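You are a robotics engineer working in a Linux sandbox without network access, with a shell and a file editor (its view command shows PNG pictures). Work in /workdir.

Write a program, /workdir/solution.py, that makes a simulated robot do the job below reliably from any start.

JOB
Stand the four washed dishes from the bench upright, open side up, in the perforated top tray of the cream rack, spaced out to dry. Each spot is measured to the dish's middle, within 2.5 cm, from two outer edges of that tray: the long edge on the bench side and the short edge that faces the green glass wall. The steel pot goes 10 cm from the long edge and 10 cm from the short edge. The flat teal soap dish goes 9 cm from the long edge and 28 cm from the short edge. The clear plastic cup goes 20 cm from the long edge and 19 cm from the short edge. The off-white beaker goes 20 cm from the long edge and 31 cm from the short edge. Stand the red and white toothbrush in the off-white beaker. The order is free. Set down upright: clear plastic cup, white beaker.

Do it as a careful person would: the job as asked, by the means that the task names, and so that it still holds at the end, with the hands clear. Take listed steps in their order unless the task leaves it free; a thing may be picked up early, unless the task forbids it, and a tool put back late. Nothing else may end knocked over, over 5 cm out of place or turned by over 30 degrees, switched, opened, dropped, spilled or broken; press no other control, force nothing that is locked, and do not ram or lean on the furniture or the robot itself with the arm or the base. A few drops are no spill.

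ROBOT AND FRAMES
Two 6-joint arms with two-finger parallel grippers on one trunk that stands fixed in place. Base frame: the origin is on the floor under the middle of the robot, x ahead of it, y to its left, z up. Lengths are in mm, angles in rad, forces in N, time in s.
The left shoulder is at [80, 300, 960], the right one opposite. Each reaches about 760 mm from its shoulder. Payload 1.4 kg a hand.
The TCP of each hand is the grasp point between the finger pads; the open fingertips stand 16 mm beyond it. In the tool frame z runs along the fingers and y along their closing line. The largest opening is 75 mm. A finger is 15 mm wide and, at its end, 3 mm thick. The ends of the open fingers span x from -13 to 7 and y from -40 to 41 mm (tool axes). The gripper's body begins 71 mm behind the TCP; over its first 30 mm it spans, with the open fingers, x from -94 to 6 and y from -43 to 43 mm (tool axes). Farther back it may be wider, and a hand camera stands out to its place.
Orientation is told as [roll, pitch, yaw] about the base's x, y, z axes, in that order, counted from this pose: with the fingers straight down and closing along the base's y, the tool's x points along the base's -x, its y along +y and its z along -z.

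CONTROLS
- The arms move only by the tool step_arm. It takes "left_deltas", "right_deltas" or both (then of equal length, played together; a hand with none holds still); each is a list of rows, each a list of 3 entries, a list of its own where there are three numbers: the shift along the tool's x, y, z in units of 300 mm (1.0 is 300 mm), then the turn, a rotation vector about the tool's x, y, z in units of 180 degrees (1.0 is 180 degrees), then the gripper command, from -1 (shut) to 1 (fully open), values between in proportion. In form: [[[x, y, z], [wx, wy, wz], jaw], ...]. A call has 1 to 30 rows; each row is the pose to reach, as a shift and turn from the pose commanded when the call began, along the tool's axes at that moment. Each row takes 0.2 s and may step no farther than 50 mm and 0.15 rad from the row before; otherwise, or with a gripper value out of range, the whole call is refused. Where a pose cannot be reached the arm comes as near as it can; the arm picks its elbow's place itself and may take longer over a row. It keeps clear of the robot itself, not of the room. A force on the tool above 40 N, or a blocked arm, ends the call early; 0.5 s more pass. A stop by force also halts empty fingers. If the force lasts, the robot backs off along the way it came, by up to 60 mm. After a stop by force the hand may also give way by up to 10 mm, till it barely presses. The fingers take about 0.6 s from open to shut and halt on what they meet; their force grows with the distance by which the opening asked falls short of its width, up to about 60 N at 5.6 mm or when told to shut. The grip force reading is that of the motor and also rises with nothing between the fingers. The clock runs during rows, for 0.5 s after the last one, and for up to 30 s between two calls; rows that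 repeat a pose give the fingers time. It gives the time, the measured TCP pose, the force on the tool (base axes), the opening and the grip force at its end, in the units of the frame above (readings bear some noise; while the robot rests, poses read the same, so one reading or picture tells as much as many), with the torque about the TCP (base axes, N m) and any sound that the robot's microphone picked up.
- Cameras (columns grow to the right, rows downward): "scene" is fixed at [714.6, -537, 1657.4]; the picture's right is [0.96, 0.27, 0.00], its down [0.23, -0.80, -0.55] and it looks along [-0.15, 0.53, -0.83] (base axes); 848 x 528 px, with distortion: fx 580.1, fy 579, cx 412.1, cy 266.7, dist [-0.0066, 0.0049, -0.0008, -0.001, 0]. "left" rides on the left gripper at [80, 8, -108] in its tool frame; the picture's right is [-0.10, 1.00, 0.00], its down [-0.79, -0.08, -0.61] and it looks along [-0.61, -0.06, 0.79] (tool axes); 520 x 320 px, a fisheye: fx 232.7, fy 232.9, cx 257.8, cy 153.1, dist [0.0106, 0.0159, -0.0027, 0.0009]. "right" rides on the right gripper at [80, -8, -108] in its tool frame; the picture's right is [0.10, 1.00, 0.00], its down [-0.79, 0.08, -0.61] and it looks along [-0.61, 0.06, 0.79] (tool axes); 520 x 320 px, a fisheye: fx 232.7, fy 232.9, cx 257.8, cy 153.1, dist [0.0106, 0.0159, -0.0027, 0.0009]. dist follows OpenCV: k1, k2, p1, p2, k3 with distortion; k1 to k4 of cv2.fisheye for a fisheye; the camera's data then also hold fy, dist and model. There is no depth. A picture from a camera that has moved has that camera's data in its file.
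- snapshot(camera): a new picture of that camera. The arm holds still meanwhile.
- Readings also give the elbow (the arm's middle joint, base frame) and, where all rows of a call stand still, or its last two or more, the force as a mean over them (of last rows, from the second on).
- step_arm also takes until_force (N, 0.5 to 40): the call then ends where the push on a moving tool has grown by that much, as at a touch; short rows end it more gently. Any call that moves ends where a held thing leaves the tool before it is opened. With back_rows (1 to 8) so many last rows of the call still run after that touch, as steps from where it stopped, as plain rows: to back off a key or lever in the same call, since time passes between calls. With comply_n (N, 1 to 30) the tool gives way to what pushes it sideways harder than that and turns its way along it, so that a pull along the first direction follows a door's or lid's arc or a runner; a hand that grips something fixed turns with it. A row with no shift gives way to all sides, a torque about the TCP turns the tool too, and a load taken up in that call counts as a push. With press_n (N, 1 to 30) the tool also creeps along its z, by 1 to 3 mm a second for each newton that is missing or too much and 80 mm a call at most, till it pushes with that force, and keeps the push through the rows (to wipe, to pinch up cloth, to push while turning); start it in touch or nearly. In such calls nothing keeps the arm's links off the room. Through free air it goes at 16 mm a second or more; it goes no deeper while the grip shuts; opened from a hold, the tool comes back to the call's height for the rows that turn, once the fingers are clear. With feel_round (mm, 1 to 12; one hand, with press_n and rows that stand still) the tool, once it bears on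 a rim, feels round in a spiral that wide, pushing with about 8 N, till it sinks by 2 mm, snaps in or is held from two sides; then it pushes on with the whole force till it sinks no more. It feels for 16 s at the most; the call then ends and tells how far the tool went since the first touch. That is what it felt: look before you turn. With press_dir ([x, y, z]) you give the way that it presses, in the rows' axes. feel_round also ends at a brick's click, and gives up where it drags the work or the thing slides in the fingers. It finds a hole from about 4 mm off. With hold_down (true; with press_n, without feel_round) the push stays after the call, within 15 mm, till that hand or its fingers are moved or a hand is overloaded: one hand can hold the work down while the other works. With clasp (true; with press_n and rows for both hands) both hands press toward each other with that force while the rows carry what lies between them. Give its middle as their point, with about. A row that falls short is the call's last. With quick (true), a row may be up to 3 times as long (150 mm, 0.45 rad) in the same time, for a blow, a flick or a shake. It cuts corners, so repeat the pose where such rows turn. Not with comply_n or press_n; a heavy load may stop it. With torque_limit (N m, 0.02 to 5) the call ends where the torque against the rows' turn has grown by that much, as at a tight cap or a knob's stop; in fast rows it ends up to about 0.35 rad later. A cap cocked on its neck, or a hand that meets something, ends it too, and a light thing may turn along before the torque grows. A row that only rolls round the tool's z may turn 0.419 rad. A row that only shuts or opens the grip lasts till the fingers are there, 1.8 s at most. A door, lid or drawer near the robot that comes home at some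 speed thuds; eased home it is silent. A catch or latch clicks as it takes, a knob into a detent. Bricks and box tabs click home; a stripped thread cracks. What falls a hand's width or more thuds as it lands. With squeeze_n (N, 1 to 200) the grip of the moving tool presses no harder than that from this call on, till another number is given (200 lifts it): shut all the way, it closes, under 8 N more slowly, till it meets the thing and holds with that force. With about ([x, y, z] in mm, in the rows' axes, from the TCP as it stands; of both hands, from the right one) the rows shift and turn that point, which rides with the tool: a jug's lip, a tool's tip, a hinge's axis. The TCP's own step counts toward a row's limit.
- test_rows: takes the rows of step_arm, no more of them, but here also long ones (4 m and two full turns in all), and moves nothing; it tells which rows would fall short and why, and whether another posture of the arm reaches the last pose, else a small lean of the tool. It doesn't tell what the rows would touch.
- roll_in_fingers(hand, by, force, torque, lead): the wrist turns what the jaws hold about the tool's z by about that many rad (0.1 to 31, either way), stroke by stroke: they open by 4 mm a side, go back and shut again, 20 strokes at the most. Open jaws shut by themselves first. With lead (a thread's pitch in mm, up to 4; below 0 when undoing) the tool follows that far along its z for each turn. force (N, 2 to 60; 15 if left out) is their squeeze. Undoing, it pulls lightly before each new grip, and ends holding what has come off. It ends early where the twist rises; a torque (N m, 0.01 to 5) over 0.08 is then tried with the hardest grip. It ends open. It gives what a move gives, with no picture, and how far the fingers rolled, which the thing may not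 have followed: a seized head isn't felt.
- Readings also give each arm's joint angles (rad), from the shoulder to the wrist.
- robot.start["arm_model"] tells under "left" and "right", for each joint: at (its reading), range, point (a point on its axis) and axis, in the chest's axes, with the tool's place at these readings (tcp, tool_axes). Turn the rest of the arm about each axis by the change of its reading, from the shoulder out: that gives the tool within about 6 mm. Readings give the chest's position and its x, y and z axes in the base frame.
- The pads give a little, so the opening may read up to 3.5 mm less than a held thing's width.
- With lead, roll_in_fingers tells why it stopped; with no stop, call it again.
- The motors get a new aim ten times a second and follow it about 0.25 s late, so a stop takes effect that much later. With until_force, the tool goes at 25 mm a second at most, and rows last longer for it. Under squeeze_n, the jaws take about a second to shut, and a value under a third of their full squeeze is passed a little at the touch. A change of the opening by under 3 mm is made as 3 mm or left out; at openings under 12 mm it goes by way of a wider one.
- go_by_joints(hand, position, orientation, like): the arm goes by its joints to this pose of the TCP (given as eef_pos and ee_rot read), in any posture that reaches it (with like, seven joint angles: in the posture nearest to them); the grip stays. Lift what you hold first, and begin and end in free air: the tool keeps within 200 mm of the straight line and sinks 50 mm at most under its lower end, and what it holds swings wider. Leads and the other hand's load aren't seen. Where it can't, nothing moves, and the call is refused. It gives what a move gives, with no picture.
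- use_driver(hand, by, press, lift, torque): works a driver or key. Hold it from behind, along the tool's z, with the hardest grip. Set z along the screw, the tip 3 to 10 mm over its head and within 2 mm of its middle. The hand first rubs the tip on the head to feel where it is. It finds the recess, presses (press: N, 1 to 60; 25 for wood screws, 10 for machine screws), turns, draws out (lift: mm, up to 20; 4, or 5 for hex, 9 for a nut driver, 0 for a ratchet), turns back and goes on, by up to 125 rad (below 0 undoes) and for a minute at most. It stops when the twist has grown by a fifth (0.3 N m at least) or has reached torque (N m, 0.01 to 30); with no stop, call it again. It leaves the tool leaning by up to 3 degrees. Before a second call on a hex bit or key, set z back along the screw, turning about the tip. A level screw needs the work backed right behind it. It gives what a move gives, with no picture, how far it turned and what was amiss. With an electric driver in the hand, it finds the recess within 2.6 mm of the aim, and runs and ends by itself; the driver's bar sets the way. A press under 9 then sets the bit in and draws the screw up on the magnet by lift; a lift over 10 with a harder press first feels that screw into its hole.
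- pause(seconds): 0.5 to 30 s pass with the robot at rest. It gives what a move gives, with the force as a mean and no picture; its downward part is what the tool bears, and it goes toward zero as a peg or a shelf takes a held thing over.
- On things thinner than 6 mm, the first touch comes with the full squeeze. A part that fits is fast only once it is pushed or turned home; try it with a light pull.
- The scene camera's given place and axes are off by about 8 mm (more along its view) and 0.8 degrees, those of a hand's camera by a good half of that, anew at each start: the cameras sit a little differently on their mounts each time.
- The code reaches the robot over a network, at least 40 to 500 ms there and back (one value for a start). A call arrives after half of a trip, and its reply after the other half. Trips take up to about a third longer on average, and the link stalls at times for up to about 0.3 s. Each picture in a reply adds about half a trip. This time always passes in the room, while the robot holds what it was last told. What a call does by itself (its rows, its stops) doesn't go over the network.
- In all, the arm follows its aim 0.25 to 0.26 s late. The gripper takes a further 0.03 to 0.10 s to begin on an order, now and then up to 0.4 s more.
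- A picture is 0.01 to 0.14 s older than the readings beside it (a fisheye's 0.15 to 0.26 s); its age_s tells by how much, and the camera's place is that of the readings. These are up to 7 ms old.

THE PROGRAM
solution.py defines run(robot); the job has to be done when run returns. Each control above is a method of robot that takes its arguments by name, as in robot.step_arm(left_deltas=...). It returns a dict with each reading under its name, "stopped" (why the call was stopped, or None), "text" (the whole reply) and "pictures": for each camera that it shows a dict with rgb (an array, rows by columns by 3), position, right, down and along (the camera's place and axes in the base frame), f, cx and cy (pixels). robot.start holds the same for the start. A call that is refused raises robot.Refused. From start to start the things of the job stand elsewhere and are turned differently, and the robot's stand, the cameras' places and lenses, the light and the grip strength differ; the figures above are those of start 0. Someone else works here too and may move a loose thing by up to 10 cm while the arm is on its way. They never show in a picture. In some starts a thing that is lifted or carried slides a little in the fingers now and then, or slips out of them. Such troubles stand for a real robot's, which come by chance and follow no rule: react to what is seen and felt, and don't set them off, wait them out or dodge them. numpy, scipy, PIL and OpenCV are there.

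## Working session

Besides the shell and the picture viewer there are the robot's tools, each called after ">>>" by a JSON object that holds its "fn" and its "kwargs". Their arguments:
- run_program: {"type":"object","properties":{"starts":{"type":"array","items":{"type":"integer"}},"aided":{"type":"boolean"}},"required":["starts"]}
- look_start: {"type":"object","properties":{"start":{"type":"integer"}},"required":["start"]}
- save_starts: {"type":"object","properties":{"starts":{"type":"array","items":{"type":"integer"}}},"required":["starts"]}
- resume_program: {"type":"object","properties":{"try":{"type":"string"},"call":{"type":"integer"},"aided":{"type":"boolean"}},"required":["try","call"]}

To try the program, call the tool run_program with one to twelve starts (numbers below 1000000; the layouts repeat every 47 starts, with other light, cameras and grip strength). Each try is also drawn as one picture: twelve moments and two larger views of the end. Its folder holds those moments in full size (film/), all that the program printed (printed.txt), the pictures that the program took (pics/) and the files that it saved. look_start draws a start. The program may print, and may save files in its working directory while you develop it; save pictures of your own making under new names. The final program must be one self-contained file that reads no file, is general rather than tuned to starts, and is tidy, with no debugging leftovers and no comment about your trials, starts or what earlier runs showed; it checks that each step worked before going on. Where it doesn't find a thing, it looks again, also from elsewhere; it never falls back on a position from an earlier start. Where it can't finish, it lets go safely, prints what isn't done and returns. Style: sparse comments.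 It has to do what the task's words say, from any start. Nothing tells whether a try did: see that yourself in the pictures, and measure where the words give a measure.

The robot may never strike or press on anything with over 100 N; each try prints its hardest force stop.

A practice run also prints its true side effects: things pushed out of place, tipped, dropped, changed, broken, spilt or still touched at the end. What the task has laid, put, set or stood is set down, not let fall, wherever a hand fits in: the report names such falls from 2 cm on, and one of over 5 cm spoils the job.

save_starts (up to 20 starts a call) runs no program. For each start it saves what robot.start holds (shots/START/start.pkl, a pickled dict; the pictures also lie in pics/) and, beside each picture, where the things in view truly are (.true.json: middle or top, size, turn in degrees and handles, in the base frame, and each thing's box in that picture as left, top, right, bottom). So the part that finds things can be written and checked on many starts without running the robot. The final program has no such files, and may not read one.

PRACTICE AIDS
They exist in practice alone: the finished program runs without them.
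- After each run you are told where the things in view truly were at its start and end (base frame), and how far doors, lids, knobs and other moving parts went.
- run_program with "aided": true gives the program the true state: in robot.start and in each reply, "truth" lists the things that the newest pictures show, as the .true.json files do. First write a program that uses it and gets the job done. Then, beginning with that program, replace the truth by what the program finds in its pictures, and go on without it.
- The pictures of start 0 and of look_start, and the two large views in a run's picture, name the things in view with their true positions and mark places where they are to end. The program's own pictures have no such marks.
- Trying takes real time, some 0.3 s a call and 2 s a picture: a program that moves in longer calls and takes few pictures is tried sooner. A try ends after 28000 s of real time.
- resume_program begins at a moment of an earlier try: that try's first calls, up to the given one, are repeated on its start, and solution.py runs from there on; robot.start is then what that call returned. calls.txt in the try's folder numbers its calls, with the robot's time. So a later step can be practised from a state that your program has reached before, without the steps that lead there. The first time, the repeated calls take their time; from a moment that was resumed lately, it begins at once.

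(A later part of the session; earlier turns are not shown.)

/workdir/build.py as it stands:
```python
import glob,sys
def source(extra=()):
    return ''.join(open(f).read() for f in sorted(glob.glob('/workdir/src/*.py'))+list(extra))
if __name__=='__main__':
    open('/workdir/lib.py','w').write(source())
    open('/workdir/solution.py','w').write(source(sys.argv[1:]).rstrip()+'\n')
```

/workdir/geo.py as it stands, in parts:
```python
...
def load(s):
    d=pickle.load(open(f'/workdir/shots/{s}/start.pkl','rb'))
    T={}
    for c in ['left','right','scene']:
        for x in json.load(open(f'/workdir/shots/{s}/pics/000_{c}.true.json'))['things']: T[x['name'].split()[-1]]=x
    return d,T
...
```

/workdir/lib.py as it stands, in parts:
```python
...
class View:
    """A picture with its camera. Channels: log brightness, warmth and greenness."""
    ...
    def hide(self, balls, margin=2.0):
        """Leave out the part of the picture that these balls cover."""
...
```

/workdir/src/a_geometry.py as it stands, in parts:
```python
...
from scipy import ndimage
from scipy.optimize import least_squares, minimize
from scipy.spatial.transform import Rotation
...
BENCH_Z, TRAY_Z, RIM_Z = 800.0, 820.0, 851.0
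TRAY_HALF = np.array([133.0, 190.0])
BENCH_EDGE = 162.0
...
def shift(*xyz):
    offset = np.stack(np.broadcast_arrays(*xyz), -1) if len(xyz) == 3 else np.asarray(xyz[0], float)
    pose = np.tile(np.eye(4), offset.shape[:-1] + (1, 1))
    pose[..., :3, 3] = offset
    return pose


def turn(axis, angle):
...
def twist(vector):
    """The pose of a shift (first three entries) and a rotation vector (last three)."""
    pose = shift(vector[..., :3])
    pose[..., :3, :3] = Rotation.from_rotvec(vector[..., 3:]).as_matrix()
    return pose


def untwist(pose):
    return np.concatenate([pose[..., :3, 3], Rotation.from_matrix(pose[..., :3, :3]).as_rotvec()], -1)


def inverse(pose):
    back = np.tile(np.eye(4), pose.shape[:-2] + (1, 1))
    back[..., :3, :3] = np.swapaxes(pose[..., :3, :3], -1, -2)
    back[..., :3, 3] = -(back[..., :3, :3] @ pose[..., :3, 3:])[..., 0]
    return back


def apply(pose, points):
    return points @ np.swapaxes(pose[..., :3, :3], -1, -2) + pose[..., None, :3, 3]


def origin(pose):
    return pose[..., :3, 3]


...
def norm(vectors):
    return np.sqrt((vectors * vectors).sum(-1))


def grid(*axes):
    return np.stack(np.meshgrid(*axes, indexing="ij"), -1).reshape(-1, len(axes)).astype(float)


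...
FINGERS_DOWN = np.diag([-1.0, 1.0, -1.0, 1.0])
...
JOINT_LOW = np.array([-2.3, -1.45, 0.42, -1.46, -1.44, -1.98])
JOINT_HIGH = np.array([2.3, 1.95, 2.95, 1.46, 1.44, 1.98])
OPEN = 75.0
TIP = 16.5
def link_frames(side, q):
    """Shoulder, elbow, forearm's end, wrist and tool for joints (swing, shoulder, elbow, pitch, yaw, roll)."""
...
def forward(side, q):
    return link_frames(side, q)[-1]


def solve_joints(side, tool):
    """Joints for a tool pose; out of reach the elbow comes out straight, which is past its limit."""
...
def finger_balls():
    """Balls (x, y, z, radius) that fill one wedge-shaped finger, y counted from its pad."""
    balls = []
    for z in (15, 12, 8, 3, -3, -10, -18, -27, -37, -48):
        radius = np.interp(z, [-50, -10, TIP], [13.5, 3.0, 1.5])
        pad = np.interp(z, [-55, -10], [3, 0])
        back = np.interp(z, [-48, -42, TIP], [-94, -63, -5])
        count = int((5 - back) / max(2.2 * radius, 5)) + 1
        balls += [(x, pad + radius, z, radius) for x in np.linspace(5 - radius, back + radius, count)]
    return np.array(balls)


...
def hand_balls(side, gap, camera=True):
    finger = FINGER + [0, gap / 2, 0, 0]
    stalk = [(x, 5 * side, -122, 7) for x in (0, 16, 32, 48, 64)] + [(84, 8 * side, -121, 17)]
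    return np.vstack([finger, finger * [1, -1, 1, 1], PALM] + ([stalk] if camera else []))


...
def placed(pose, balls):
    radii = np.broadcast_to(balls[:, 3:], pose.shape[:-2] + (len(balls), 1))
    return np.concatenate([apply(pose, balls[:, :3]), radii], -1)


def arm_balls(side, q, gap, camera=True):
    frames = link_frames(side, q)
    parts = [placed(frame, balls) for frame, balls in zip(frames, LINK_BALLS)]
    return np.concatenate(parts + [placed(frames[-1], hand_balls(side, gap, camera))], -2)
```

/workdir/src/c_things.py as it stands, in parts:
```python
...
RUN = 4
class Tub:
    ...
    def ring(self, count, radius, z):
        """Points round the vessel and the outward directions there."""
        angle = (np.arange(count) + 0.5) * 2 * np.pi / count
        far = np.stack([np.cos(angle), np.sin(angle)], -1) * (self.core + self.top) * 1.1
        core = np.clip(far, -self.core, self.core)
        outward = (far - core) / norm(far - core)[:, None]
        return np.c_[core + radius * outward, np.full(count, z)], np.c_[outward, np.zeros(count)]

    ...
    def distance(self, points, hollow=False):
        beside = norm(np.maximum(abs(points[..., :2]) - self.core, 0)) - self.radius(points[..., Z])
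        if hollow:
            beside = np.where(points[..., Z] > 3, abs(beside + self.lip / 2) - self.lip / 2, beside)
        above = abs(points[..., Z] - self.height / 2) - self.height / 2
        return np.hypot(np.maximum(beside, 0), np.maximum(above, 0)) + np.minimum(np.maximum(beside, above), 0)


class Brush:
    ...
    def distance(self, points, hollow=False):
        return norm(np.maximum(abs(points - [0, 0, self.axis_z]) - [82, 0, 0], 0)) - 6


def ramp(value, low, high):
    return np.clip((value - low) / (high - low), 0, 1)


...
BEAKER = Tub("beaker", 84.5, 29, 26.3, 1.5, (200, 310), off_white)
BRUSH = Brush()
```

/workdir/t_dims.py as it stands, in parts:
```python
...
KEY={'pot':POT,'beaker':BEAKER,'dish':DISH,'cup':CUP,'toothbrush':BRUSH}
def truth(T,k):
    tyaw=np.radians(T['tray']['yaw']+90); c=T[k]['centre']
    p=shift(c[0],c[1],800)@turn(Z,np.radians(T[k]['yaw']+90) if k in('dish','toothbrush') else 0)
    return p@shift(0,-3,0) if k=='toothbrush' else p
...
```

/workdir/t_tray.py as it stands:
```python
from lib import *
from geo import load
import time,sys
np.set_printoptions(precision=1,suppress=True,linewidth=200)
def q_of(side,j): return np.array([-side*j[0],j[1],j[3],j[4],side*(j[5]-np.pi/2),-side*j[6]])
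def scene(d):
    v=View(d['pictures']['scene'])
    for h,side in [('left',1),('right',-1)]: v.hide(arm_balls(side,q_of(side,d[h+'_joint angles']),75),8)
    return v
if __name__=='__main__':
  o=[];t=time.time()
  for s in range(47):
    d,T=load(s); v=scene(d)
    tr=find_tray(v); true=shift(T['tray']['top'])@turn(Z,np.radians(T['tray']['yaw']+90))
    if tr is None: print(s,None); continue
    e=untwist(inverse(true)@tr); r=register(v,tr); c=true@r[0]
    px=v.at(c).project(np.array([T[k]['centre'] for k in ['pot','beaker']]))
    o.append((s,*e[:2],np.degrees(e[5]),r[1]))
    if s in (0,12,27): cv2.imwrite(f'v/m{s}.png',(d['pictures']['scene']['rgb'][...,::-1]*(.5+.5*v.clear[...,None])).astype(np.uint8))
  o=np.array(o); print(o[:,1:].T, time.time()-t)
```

View /workdir/v/a.png

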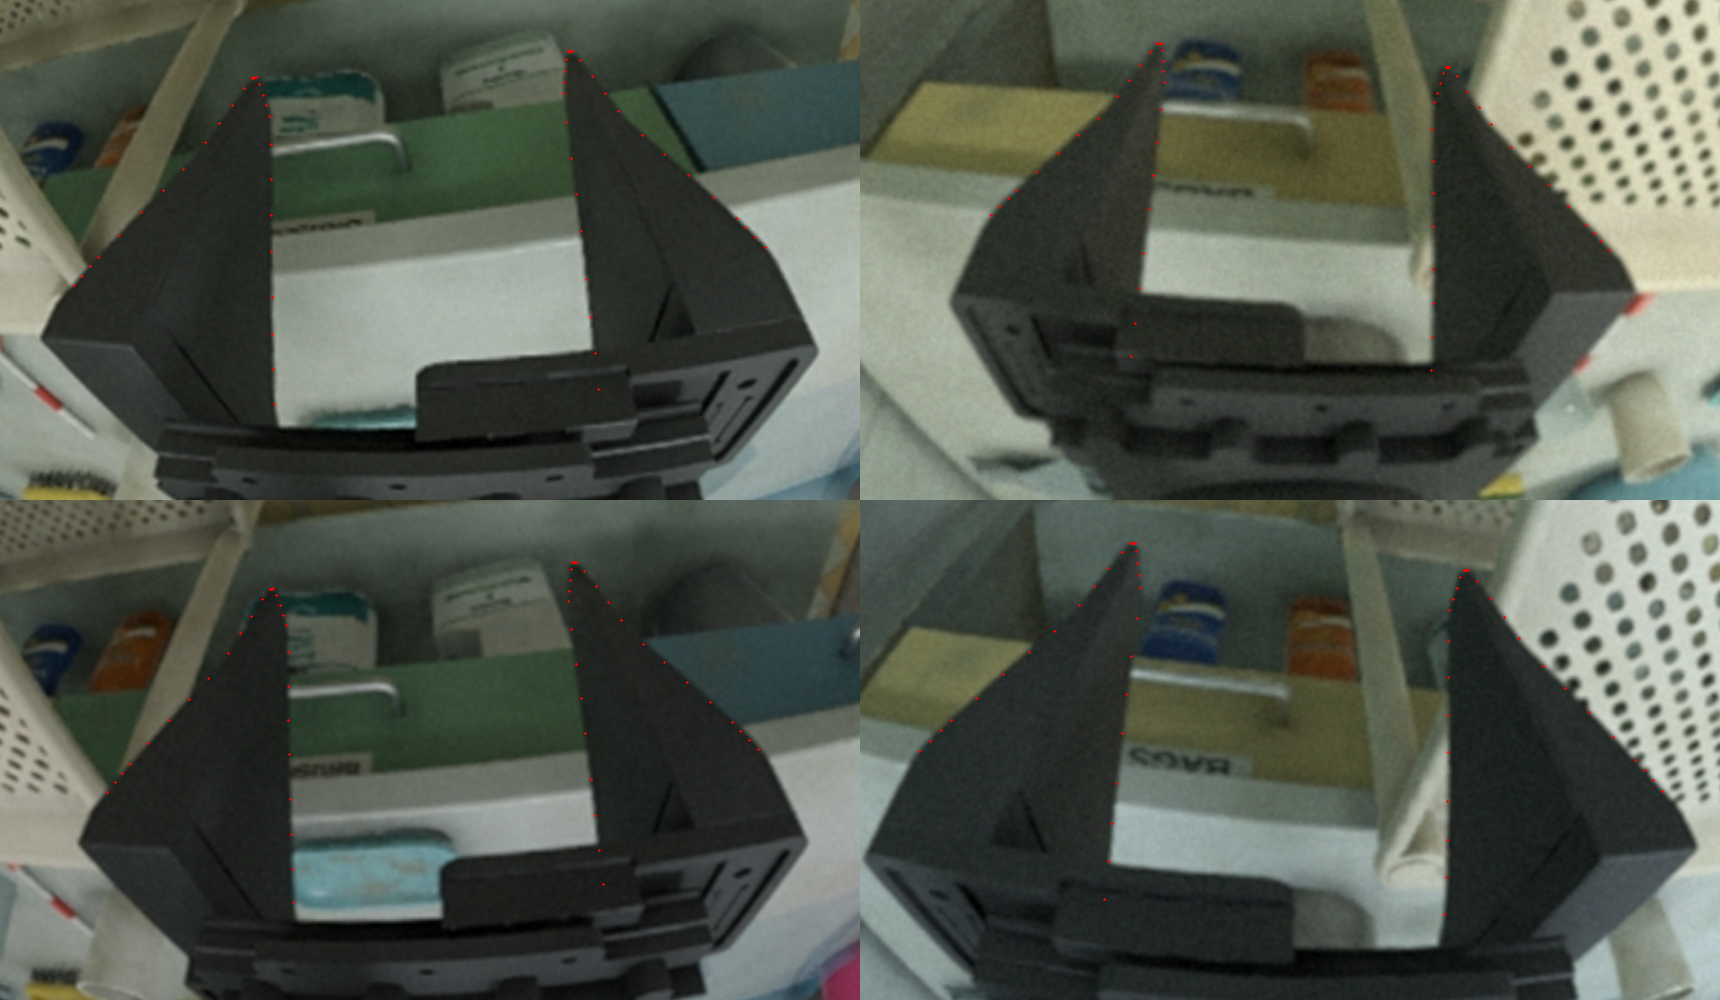

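```bash
cd /workdir
python3 - <<'EOF'
p='/workdir/src/a_geometry.py'; s=open(p).read()
s=s.replace("from scipy.optimize import least_squares, minimize","from scipy.optimize import least_squares")
s=s.replace('''        back = np.interp(z, [-48, -42, TIP], [-94, -63, -5])
        count = int((5 - back) / max(2.2 * radius, 5)) + 1
        balls += [(x, pad + radius, z, radius) for x in np.linspace(5 - radius, back + radius, count)]''','''        back = np.interp(z, [-48, -42, TIP], [-94, -63, -7])
        count = int((7 - back) / max(2.2 * radius, 6)) + 1
        balls += [(x, pad + radius, z, radius) for x in np.linspace(7 - radius, back + radius, count)]''')
open(p,'w').write(s)
p='/workdir/src/c_things.py'; s=open(p).read()
s=s.replace('''def ramp(value''','''class Fingers:
    """The open fingers as the hand's own camera sees them, in the tool's frame."""

    shading = 1.0
    corners = np.array([(-55, 3.7, -34.5), (-34, 1.9, -12), (-7, 0.7, TIP), (7, 0.3, TIP), (7, 2.2, TIP),
                        (7, 7.3, -13.5), (7, 18.8, -40.5), (7, 22.6, -50.5)]) + [0, OPEN / 2, 0]

    def outline(self, eye):
        points = self.corners[:-1, None] + np.linspace(0.15, 0.85, RUN)[:, None] * np.diff(self.corners, axis=0)[:, None]
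        points = np.vstack([points, points * [1, -1, 1]])
        directions = np.gradient(points, axis=1)
        return points, directions / norm(directions)[..., None]


def ramp(value''')
open(p,'w').write(s)
EOF
cat > src/e_arm.py <<'EOF'
# ---------------------------------------------------------------- moving an arm

class Setback(Exception):
    """A step did not work out; the job goes on from a fresh look."""


FRICTION = np.radians([0.18, 0.42, 0.38, 0.3, 0.24, 0.3])
IDLE_SAG = np.radians([0, 0.1, -0.24, 0, 0, 0])


def gravity_torques(side, q):
    frames = link_frames(side, q)
    out = np.stack([np.cos(q[..., 0]), np.sin(q[..., 0]), 0 * q[..., 0]], -1)
    shoulder, elbow, end, _, hand = ((origin(frame) * out).sum(-1) / 100
                                     for frame in frames[:-1] + (frames[-1] @ shift(-40, 0, -110),))
    return np.stack([1.2 * elbow + 0.9 * end + hand - 3.1 * shoulder, 0.9 * end + hand - 1.9 * elbow, hand - end], -1)


def joint_errors(side, q, errors):
    """How far the true joints lie from their readings: six offsets, and three joints that flex under gravity."""
    flex = errors[6:9] * gravity_torques(side, q)
    return errors[:6] + np.concatenate([0 * flex[..., :1], flex, 0 * flex[..., :2]], -1)


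class Arm:
    """One arm, moved in true joint angles; the commands allow for its calibration, friction and sag."""

    def __init__(self, robot, name, side):
        self.robot, self.name, self.side = robot, name, side
        self.reading = robot.start
        self.errors = np.zeros(15)
        self.given_mount = inverse(self.read_pose()) @ View(robot.start["pictures"][name]).pose
        self.opening = OPEN
        self.lead, self.sag = np.zeros(6), np.zeros(6)
        self.synchronise()

    def read_pose(self):
        pose = shift(self.reading[self.name + "_eef_pos"])
        pose[:3, :3] = Rotation.from_euler("xyz", self.reading[self.name + "_ee_rot"]).as_matrix()
        return pose @ FINGERS_DOWN

    def synchronise(self):
        self.command = self.read_pose()
        self.aim = self.joints
        self.lead, self.sag = np.zeros(6), IDLE_SAG.copy()

    def true_joints(self, read_pose):
        q = solve_joints(self.side, read_pose)
        return q + joint_errors(self.side, q, self.errors)

    @property
    def joints(self):
        return self.true_joints(self.read_pose())

    @property
    def tool(self):
        return forward(self.side, self.joints)

    @property
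    def mount(self):
        return self.given_mount @ twist(self.errors[9:])

    @property
    def gap(self):
        return self.reading[self.name + "_finger_gap"]

    def margin(self, q):
        """The angle left to the nearest joint limit."""
        read = q - joint_errors(self.side, q, self.errors)
        return np.minimum(read - JOINT_LOW, JOINT_HIGH - read).min(-1)

    def look(self):
        view = View(self.robot.snapshot(camera=self.name)["pictures"][self.name])
        tool = forward(self.side, self.true_joints(view.pose @ inverse(self.given_mount)))
        view.pose = tool @ self.mount
        return view.hide(placed(tool, hand_balls(self.side, self.gap, camera=False)), 0.5)

    def send(self, aims, leads, openings=None, **options):
        wanted = aims - joint_errors(self.side, aims, self.errors) + leads + self.sag
        poses = forward(self.side, wanted)
        openings = np.full(len(poses), self.opening) if openings is None else openings
        for first in range(0, len(poses), 30):
            part = slice(first, first + 30)
            rows = [[(step[:3] / 300).tolist(), (step[3:] / np.pi).tolist(), float(2 * opening / OPEN - 1)]
                    for step, opening in zip(untwist(inverse(self.command) @ poses[part]), openings[part])]
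            self.reading = self.robot.step_arm(**{self.name + "_deltas": rows}, **options)
            self.command, self.opening = poses[part][-1], openings[part][-1]
            self.aim, self.lead = aims[part][-1], leads[part][-1]
            if self.reading["stopped"] or norm(origin(self.read_pose()) - origin(self.command)) > 45:
                self.synchronise()
                raise Setback(f"the {self.name} arm was stopped: {self.reading['stopped'] or 'it fell short'}")

    def follow(self, path, pace=30.0):
        """Go through these joint angles, by at most pace mm a row."""
        path = np.vstack([self.aim, path])
        poses = forward(self.side, path)
        steps = untwist(inverse(poses[:-1]) @ poses[1:])
        effort = np.r_[0, np.cumsum(np.maximum(norm(steps[:, :3]), 280 * norm(steps[:, 3:])) / pace + 1e-6)]
        marks = np.linspace(0, effort[-1], int(effort[-1]) + 2)
        aims = np.stack([np.interp(marks, effort, column) for column in path.T], -1)
        leads = [self.lead]
        for change in np.diff(aims, axis=0):
            leads.append(np.clip(leads[-1] + 2 * change, -FRICTION, FRICTION))
        self.send(aims[1:], np.array(leads[1:]))

    def settle(self, tolerance=1.5):
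        """Nudge the joints until the tool is where it was sent."""
        for _ in range(5):
            miss = untwist(inverse(self.tool) @ forward(self.side, self.aim))
            if norm(miss[:3]) < tolerance and norm(miss[3:]) < 0.008 * tolerance:
                break
            error = self.aim - self.joints
            error[abs(error) < 0.0007] = 0
            pushing = self.lead * np.sign(error) > 0.5 * FRICTION
            self.sag = np.clip(self.sag + np.where(pushing, 0.9, 0.3) * error, -0.04, 0.04)
            self.send(self.aim[None], np.where(pushing | (error == 0), self.lead, np.sign(error) * FRICTION)[None])

    def glide(self, tool, pace=12.0):
        """Move the tool to this pose on a straight line."""
        start = forward(self.side, self.aim)
        path = solve_joints(self.side, start @ twist(np.linspace(0, 1, 9)[1:, None] * untwist(inverse(start) @ tool)))
        if self.margin(path).min() < min(-0.03, self.margin(self.aim) - 0.01):
            raise Setback(f"the {self.name} arm cannot reach that far")
        self.follow(path, pace)

    def grip(self, opening, rows=1, **options):
        self.send(np.tile(self.aim, (rows, 1)), np.tile(self.lead, (rows, 1)),
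                  np.linspace(min(self.gap, OPEN), opening, rows + 1)[1:], **options)


EOF
cat > src/f_room.py <<'EOF'
# ---------------------------------------------------------------- keeping clear

def box_distance(points, low, high):
    outside = np.maximum(low - points, points - high)
    return norm(np.maximum(outside, 0)) + np.minimum(outside.max(-1), 0)


def clearance(balls, tray, things, sink=0.0):
    """The least room round each set of balls. Sink lowers bench and tray for fingertips and for what they hold."""
    room = np.full(balls.shape[:-1], 60.0)
    near = balls[..., Z] - balls[..., 3] < max([900] + [pose[Z, 3] + 2 * thing.size for thing, pose in things.items()]) + 60
    points, radius = balls[near][:, :3], balls[near][:, 3]
    local = apply(inverse(tray), points) + [0, 0, TRAY_Z]
    across, height = abs(local[:, :2]), local[:, Z]
    edge = (across - TRAY_HALF).max(1)
    fence = np.minimum(abs(edge) - 5, norm(across - (TRAY_HALF - 16)) - 15)
    floors = np.minimum(np.hypot(np.maximum(BENCH_EDGE - local[:, X], 0), np.maximum(height - BENCH_Z, 0))
                        + np.minimum(height - BENCH_Z, 0), np.maximum(edge, height - TRAY_Z))
    distances = [floors + sink * (radius < 10),
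                 np.hypot(np.maximum(fence, 0), np.maximum(height - RIM_Z, 0)) + np.minimum(np.maximum(fence, height - RIM_Z), 0),
                 box_distance(points, [-60, -425, 0], [178, 425, 872])]
    distances += [thing.distance(apply(inverse(pose), points)) for thing, pose in things.items()]
    room[near] = np.min(distances, 0) - radius
    return room.min(-1)


def route(arm, goal, tray, things, load=None, margin=30.0):
    """A path in joint space that keeps clear, and keeps a load (thing, its pose in the hand) low and level."""
    share = np.linspace(0, 1, 25)
    line = arm.aim + share[:, None] * (goal - arm.aim)
    arcs = np.sin(np.pi * share[:, None] * [1, 2, 3])
    scale = np.array([0.5, 0.7, 0.8, 1.2, 1, 1]) / np.array([[1], [2], [3]])

    def room(q):
        balls = arm_balls(arm.side, q, max(arm.gap, arm.opening))[..., 6:, :]
        if load:
            balls = np.concatenate([balls, placed(forward(arm.side, q) @ load[1], load[0].balls)], -2)
        return clearance(balls, tray, things)

    ends = room(line[[0, -1]])
    wanted = np.minimum(margin, np.minimum(ends[0] + 120 * share, ends[1] + 120 * (1 - share)))
    limit = min(0, arm.margin(line[[0, -1]]).min())

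    def cost(bends):
        q = line + arcs @ (bends * scale)
        total = (np.maximum(wanted - room(q), 0) ** 2).sum(1) / 40 + 30 * (bends ** 2).sum((1, 2))
        if load:
            carried = forward(arm.side, q) @ load[1]
            total += carried[..., Z, 3].mean(1) / 10 + 30 * (1 - carried[..., Z, Z]).mean(1) * (load[0] is not BRUSH)
        return total + 500 * np.maximum(limit - arm.margin(q), 0).sum(1)

    random = np.random.default_rng(0)
    best = np.zeros((1, 3, 6))
    if load or (room(line) < wanted - 1e-6).any():
        for step in range(14):
            a, b, c = best[random.integers(len(best), size=(3, 50))]
            trials = np.vstack([best, a + 0.5 * (b - c) + 0.2 * 0.78 ** step * random.normal(size=a.shape)])
            best = trials[np.argsort(cost(trials))[:6]]
    path = line + arcs @ (best[0] * scale)
    if (room(path) < np.minimum(wanted - 12, 6)).any() or arm.margin(path).min() < limit - 0.03:
        raise Setback(f"there is no clear way for the {arm.name} arm")
    return path[1:]


EOF
cat > src/g_grasps.py <<'EOF'
# ---------------------------------------------------------------- choosing a grasp

BACK_OFF = 55.0


def grasps(thing):
    """Ways to take a thing: tool poses in its frame on arrival and once the fingers are shut, and their costs."""
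    tilts = np.radians(np.arange(-70, 71, 5))
    if thing is BRUSH:
        along, tilt, askew, flip = grid([-45, -30, 10], tilts[abs(tilts) < 1], np.radians([-24, -12, 0, 12, 24]), [0, np.pi]).T
        height = TIP * np.cos(tilt) + 7 * abs(np.sin(tilt))
        at = shift(along, 0, 0) @ turn(Z, flip)
        hand = turn(Y, -tilt) @ shift(0, 0, -TIP) @ FINGERS_DOWN @ shift(0, 0, -TIP)
        hand = shift(-12 * np.sin(tilt), 0, height) @ turn(Y, -tilt) @ FINGERS_DOWN
        return at @ turn(Z, askew) @ hand, at @ hand, 12 * askew ** 2 + abs(along + 35) / 40
    if thing.size < OPEN / 2 - 4:
        yaw, tilt, depth = grid(np.radians(np.arange(0, 360, 10)), tilts[::2], [22]).T
        poses = shift(0, 0, thing.height - depth) @ turn(Z, yaw) @ turn(Y, -tilt) @ FINGERS_DOWN
        return poses, poses, tilt ** 2
    points, outward = thing.ring(36, thing.top - thing.lip / 2, thing.height)
    index, tilt, askew, flip = grid(np.arange(36), tilts[abs(tilts) < 1.1], np.radians([0, 10, 20, 30, 40, 50]), [0, np.pi]).T
    index = index.astype(int)
    wall = shift(points[index]) @ turn(Z, np.arctan2(outward[index, Y], outward[index, X]) - np.pi / 2) @ turn(X, -thing.flare)
    depth = min(thing.height - 6, 32)
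    hand = turn(Z, flip) @ shift(0, 0, TIP * np.cos(tilt) + 7 * abs(np.sin(tilt)) - depth) @ turn(Y, -tilt) @ FINGERS_DOWN
    corner = (not thing.is_round) * abs(outward[index, X] * outward[index, Y])
    lever = norm(points[index, :2]) / 40 + abs(np.cross(points[index], outward[index])[:, Z]) / 10
    return wall @ turn(X, -askew) @ hand, wall @ hand, 1.5 * tilt ** 2 + 14 * askew + 8 * corner + lever


def opening_for(thing):
    return 34.0 if thing is BRUSH else OPEN if thing.size < OPEN / 2 - 4 else 40.0


def goal_pose(thing, tray):
    return tray @ shift(TRAY_HALF[X] - thing.spot[0], thing.spot[1] - TRAY_HALF[Y], 0)


def destinations(thing, tray, things):
    """Poses in which the thing may be let go, the poses just before them, and their costs."""
    yaws = np.radians(np.arange(0, 360, 10))
    if thing is not BRUSH:
        poses = goal_pose(thing, tray) @ turn(Z, yaws)
        return poses, shift(0, 0, 22) @ poses, 0 * yaws
    yaw, lean, spin = grid(yaws[::3], np.radians([8, 18]), yaws[::2]).T
    over = things[BEAKER] @ turn(Z, yaw)
    upright = turn(Y, np.pi / 2 + lean) @ turn(X, spin) @ shift(-87, 0, -BRUSH.axis_z)
    return (over @ shift(-42 * np.tan(lean), 0, 5) @ upright, over @ shift(0, 0, BEAKER.height + 18) @ upright,
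            4 * (0.32 - lean))


def hand_cost(arm, tools, gap, tray, things, extra=None):
    """For each row of tool poses: a cost that grows as joints near their limits and the hand nears things."""
    q = solve_joints(arm.side, tools)
    margin = arm.margin(q).min(1)
    cost = np.where(margin > 0.02, np.maximum(0.25 - margin, 0) * 12, np.inf)
    for part in np.array_split(np.flatnonzero(margin > 0.02), 1 + len(q) // 400):
        room = clearance(arm_balls(arm.side, q[part], gap)[..., 6:, :], tray, things, sink=30).min(1, initial=60)
        if extra:
            room = np.minimum(room, extra(part))
        cost[part] += np.where(room > 3, np.maximum(22 - room, 0) ** 2 / 40, np.inf)
    return cost


def backed_off(tool, distance):
    return tool @ shift(0, 0, -np.asarray(distance, float))


def pick_costs(arm, thing, pose, arrival, tray, others):
    tools = backed_off((pose @ arrival)[:, None], [0, 15, 35, BACK_OFF])
    gap = opening_for(thing)

    def round_thing(part):
        balls = placed(inverse(pose) @ tools[part], hand_balls(arm.side, gap))
        return 3 * (thing.distance(balls[..., :3], hollow=True) - balls[..., 3]).min((1, 2))

    return hand_cost(arm, tools, gap, tray, others, round_thing)


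def place_costs(arm, thing, held, tray, others):
    """The destinations' costs for a thing that sits in the hand like this."""
    ends, overs, costs = destinations(thing, tray, others)
    final = ends @ inverse(held)
    tools = np.stack([final, overs @ inverse(held), backed_off(final, 25), backed_off(final, BACK_OFF)], 1)
    beside = {other: pose for other, pose in others.items() if thing is not BRUSH or other is not BEAKER}

    def round_load(part):
        return 10 + clearance(placed(ends[part], thing.balls), tray, beside, sink=40)

    return costs + hand_cost(arm, tools, opening_for(thing), tray, others, round_load)


def choose_grasp(arms, thing, tray, things):
    """The cheapest (cost, arm, tool in the thing's frame on arrival, the same when shut), or None."""
    others = {other: pose for other, pose in things.items() if other is not thing}
    arrival, shut, costs = grasps(thing)
    best = None
    for arm in arms:
        total = costs + pick_costs(arm, thing, things[thing], arrival, tray, others)
        for i in np.argsort(total)[:60]:
            if not total[i] < (best[0] if best else np.inf):
                break
            cost = total[i] + place_costs(arm, thing, inverse(shut[i]), tray, others).min()
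            if cost < (best[0] if best else np.inf):
                best = cost, arm, arrival[i], shut[i]
    return best


EOF
cat > t_plan.py <<'EOF'
from t_dims import *
class R:
    def __init__(s,d): s.start=d
def setup(s):
    d,T=load(s); r=R(d); arms=[Arm(r,'left',1),Arm(r,'right',-1)]
    tray=shift(T['tray']['top'])@turn(Z,np.radians(T['tray']['yaw']+90))
    return arms,tray,{th:truth(T,k) for k,th in KEY.items()}
if __name__=='__main__':
  order=[KEY[k] for k in sys.argv[3].split(',')]
  for s in range(int(sys.argv[1]),int(sys.argv[2])):
    arms,tray,things=setup(s); out=f'{s:2d} {origin(tray)[:2]}'; t=time.time()
    for th in order:
        b=choose_grasp(arms,th,tray,things)
        if b is None: out+=f' | {th.name[-4:]} NONE            '
        else:
            tool=things[th]@b[2]; ask=np.degrees(norm(untwist(inverse(b[2])@b[3])[3:]))
            out+=f' | {th.name[-4:]} {b[1].name[0]} c{b[0]:4.1f} t{np.degrees(np.arccos(-tool[2,2])):2.0f} a{ask:2.0f}'
        if th is BRUSH: things[th]=destinations(th,tray,things)[0][0]
        else: things[th]=goal_pose(th,tray)
    print(out,f'{time.time()-t:.1f}s',flush=True)
EOF
python3 build.py; export OMP_NUM_THREADS=1; (timeout 550 python3 t_plan.py 0 24 dish,pot,beaker,cup,toothbrush > /tmp/p1.txt 2>&1 &); timeout 550 python3 t_plan.py 24 47 dish,pot,beaker,cup,toothbrush > /tmp/p2.txt 2>&1; sleep 5; cat /tmp/p1.txt /tmp/p2.txt
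```

```text
 0 [390. -50.] | dish l c 5.7 t38 a10 |  pot r c 2.1 t30 a 0 | aker l c 6.4 t70 a 0 |  cup r c 0.5 t40 a 0 | rush r c 3.5 t35 a12 1.3s
 1 [390.  50.] | dish l c 8.1 t42 a20 |  pot r c 2.2 t35 a 0 | aker l c 0.3 t30 a 0 |  cup r c 2.6 t50 a 0 | rush l c 0.3 t35 a 0 1.1s
 2 [390.  50.] | dish l c 2.2 t31 a 0 |  pot r c 2.2 t35 a 0 | aker l c 1.1 t60 a 0 |  cup r c 2.6 t50 a 0 | rush l c 0.3 t35 a 0 1.7s
 3 [390. -50.] | dish l c 1.9 t31 a 0 |  pot r c 2.1 t30 a 0 | aker l c 0.8 t50 a 0 |  cup r c 0.5 t40 a 0 | rush r c 3.5 t35 a12 1.6s
 4 [390. -50.] | dish l c 2.4 t35 a 0 |  pot r c 2.1 t30 a 0 | aker l c 1.1 t60 a 0 |  cup r c 0.5 t40 a 0 | rush r c 3.5 t35 a12 1.7s
 5 [390. -50.] | dish l c 1.7 t22 a 0 |  pot r c 2.1 t30 a 0 | aker l c 1.1 t60 a 0 |  cup r c 0.5 t40 a 0 | rush r c 3.5 t35 a12 1.6s
 6 [440. -50.] | dish l c 1.7 t22 a 0 |  pot r c 2.6 t45 a 0 | aker l c 6.4 t70 a 0 |  cup r c 3.3 t60 a 0 | rush NONE             1.4s
 7 [390. -50.] | dish l c 4.1 t29 a10 |  pot r c 2.1 t30 a 0 | aker l c 1.1 t60 a 0 |  cup r c 0.5 t40 a 0 | rush r c 3.5 t35 a12 1.4s
 8 [453.  99.] | dish l c 5.3 t39 a 0 |  pot NONE             | aker l c 0.5 t40 a 0 |  cup l c 0.5 t40 a 0 | rush l c 0.3 t35 a 0 1.4s
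 9 [390. -50.] | dish l c 5.1 t53 a 0 |  pot r c 2.1 t30 a 0 | aker l c 0.8 t50 a 0 |  cup r c 0.5 t40 a 0 | rush r c 3.5 t35 a12 1.2s
10 [390. -50.] | dish l c 4.7 t35 a10 |  pot r c 2.1 t30 a 0 | aker l c 0.5 t40 a 0 |  cup r c 0.5 t40 a 0 | rush r c 3.5 t35 a12 1.2s
11 [440. -50.] | dish l c 6.6 t40 a20 |  pot r c 2.6 t45 a 0 | aker l c 0.5 t40 a 0 |  cup r c 3.3 t60 a 0 | rush NONE             1.1s
12 [390.  50.] | dish l c 2.0 t24 a 0 |  pot r c 2.2 t35 a 0 | aker l c 0.8 t50 a 0 |  cup r c 2.6 t50 a 0 | rush l c 0.3 t35 a 0 1.9s
13 [390. -50.] | dish l c 7.9 t43 a20 |  pot r c 2.1 t30 a 0 | aker l c 0.8 t50 a 0 |  cup r c 0.5 t40 a 0 | rush r c 3.5 t35 a12 1.1s
14 [390. -50.] | dish l c 1.7 t22 a 0 |  pot r c 2.1 t30 a 0 | aker l c 0.8 t50 a 0 |  cup r c 0.5 t40 a 0 | rush r c 3.5 t35 a12 1.5s
15 [390. -50.] | dish l c 4.1 t29 a10 |  pot r c 2.1 t30 a 0 | aker l c 0.8 t50 a 0 |  cup r c 0.5 t40 a 0 | rush r c 3.5 t35 a12 1.3s
16 [390. -50.] | dish l c 1.8 t28 a 0 |  pot r c 2.1 t30 a 0 | aker l c 0.9 t50 a 0 |  cup r c 0.5 t40 a 0 | rush r c 3.5 t35 a12 1.7s
17 [440.   0.] | dish l c 5.0 t53 a 0 |  pot r c 2.6 t45 a 0 | aker l c 6.4 t70 a 0 |  cup NONE             | rush NONE             1.0s
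18 [390. -50.] | dish l c 5.1 t53 a 0 |  pot r c 2.1 t30 a 0 | aker l c 0.8 t50 a 0 |  cup r c 0.5 t40 a 0 | rush r c 3.5 t35 a12 1.3s
19 [390. -50.] | dish l c 1.6 t19 a 0 |  pot r c 2.1 t30 a 0 | aker l c 1.0 t50 a 0 |  cup r c 0.5 t40 a 0 | rush r c 3.5 t35 a12 1.6s
20 [390. -50.] | dish l c 4.1 t30 a10 |  pot r c 2.1 t30 a 0 | aker l c 0.5 t40 a 0 |  cup r c 0.5 t40 a 0 | rush r c 3.5 t35 a12 1.3s
21 [390. -50.] | dish l c 2.4 t35 a 0 |  pot r c 2.1 t30 a 0 | aker l c 2.7 t60 a 0 |  cup r c 0.5 t40 a 0 | rush r c 3.5 t35 a12 1.9s
22 [390.  50.] | dish l c 2.2 t31 a 0 |  pot r c 2.2 t35 a 0 | aker l c 1.6 t60 a 0 |  cup r c 2.6 t50 a 0 | rush l c 0.3 t35 a 0 1.7s
23 [ 390. -100.] | dish l c 1.6 t19 a 0 |  pot r c 2.1 t30 a 0 | aker l c 0.3 t30 a 0 |  cup r c 0.5 t40 a 0 | rush r c 1.0 t30 a 0 1.6s
24 [440.   0.] | dish l c 3.6 t28 a 0 |  pot r c 2.6 t45 a 0 | aker NONE             |  cup NONE             | rush NONE             1.2s
25 [ 390. -100.] | dish l c 1.7 t24 a 0 |  pot r c 2.1 t30 a 0 | aker l c 0.5 t40 a 0 |  cup r c 0.5 t40 a 0 | rush r c 1.0 t30 a 0 1.6s
26 [390.   0.] | dish l c 1.6 t19 a 0 |  pot r c 2.1 t30 a 0 | aker l c 1.1 t60 a 0 |  cup r c 0.8 t40 a 0 | rush l c 2.3 t40 a 0 1.4s
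27 [390. -50.] | dish l c 2.4 t35 a 0 |  pot r c 2.1 t30 a 0 | aker l c 1.1 t60 a 0 |  cup r c 0.5 t40 a 0 | rush r c 3.5 t35 a12 1.8s
28 [390.  50.] | dish l c 5.1 t53 a 0 |  pot r c 2.2 t35 a 0 | aker l c 6.9 t70 a 0 |  cup r c 2.6 t50 a 0 | rush l c 0.3 t35 a 0 1.2s
29 [390.   0.] | dish l c 1.6 t19 a 0 |  pot r c 2.1 t30 a 0 | aker l c 0.8 t50 a 0 |  cup r c 0.8 t40 a 0 | rush l c 2.3 t40 a 0 1.5s
30 [453.  99.] | dish l c 1.9 t31 a 0 |  pot NONE             | aker l c 0.1 t20 a 0 |  cup l c 0.5 t40 a 0 | rush l c 0.3 t35 a 0 1.2s
31 [390.  50.] | dish l c 7.1 t42 a20 |  pot r c 2.2 t35 a 0 | aker l c 0.3 t30 a 0 |  cup r c 2.6 t50 a 0 | rush l c 0.3 t35 a 0 1.2s
32 [390.  50.] | dish l c 6.6 t40 a20 |  pot r c 2.2 t35 a 0 | aker l c 1.1 t60 a 0 |  cup r c 2.6 t50 a 0 | rush l c 0.3 t35 a 0 1.2s
33 [ 390. -100.] | dish l c 6.1 t41 a10 |  pot r c 2.1 t30 a 0 | aker r c 0.8 t50 a 0 |  cup r c 0.5 t40 a 0 | rush r c 1.0 t30 a 0 1.2s
34 [ 453. -170.] | dish r c15.2 t51 a30 |  pot r c 1.7 t 4 a 0 | aker r c 6.4 t70 a 0 |  cup r c 0.1 t20 a 0 | rush r c 0.3 t25 a 0 1.3s
35 [390. -50.] | dish l c 3.1 t44 a 0 |  pot r c 2.1 t30 a 0 | aker l c 1.1 t60 a 0 |  cup r c 0.5 t40 a 0 | rush r c 3.5 t35 a12 1.5s
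36 [453.  99.] | dish l c 1.8 t28 a 0 |  pot NONE             | aker l c 0.3 t30 a 0 |  cup l c 0.5 t40 a 0 | rush l c 0.3 t35 a 0 1.2s
37 [390. -50.] | dish l c 1.6 t19 a 0 |  pot r c 2.1 t30 a 0 | aker l c 6.4 t70 a 0 |  cup r c 0.5 t40 a 0 | rush r c 3.5 t35 a12 1.6s
38 [390. -50.] | dish l c 6.6 t40 a20 |  pot r c 2.1 t30 a 0 | aker l c 0.8 t50 a 0 |  cup r c 0.5 t40 a 0 | rush r c 3.5 t35 a12 1.2s
39 [390. -50.] | dish l c 6.6 t40 a20 |  pot r c 2.1 t30 a 0 | aker l c 0.5 t40 a 0 |  cup r c 0.5 t40 a 0 | rush r c 3.5 t35 a12 1.2s
40 [390.  50.] | dish l c 2.1 t28 a 0 |  pot r c 2.2 t35 a 0 | aker l c 1.1 t60 a 0 |  cup r c 2.6 t50 a 0 | rush l c 0.3 t35 a 0 1.8s
41 [ 390. -100.] | dish l c 1.6 t19 a 0 |  pot r c 2.1 t30 a 0 | aker l c 1.1 t60 a 0 |  cup r c 0.5 t40 a 0 | rush r c 1.0 t30 a 0 1.5s
42 [453.  99.] | dish l c 1.6 t19 a 0 |  pot NONE             | aker l c 0.8 t50 a 0 |  cup l c 0.5 t40 a 0 | rush l c 0.3 t35 a 0 1.2s
43 [390.  50.] | dish l c 5.4 t30 a10 |  pot r c 2.2 t35 a 0 | aker l c 0.3 t30 a 0 |  cup r c 2.6 t50 a 0 | rush l c 0.3 t35 a 0 1.4s
44 [390.   0.] | dish l c 2.1 t28 a 0 |  pot r c 2.1 t30 a 0 | aker l c 1.0 t50 a 0 |  cup r c 0.8 t40 a 0 | rush l c 2.3 t40 a 0 1.9s
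45 [453.  99.] | dish l c 1.6 t20 a 0 |  pot NONE             | aker l c 0.3 t30 a 0 |  cup l c 0.5 t40 a 0 | rush l c 0.3 t35 a 0 1.2s
46 [390.  50.] | dish l c 6.6 t40 a20 |  pot r c 2.2 t35 a 0 | aker l c 6.9 t70 a 0 |  cup r c 2.6 t50 a 0 | rush l c 0.3 t35 a 0 1.2s
```

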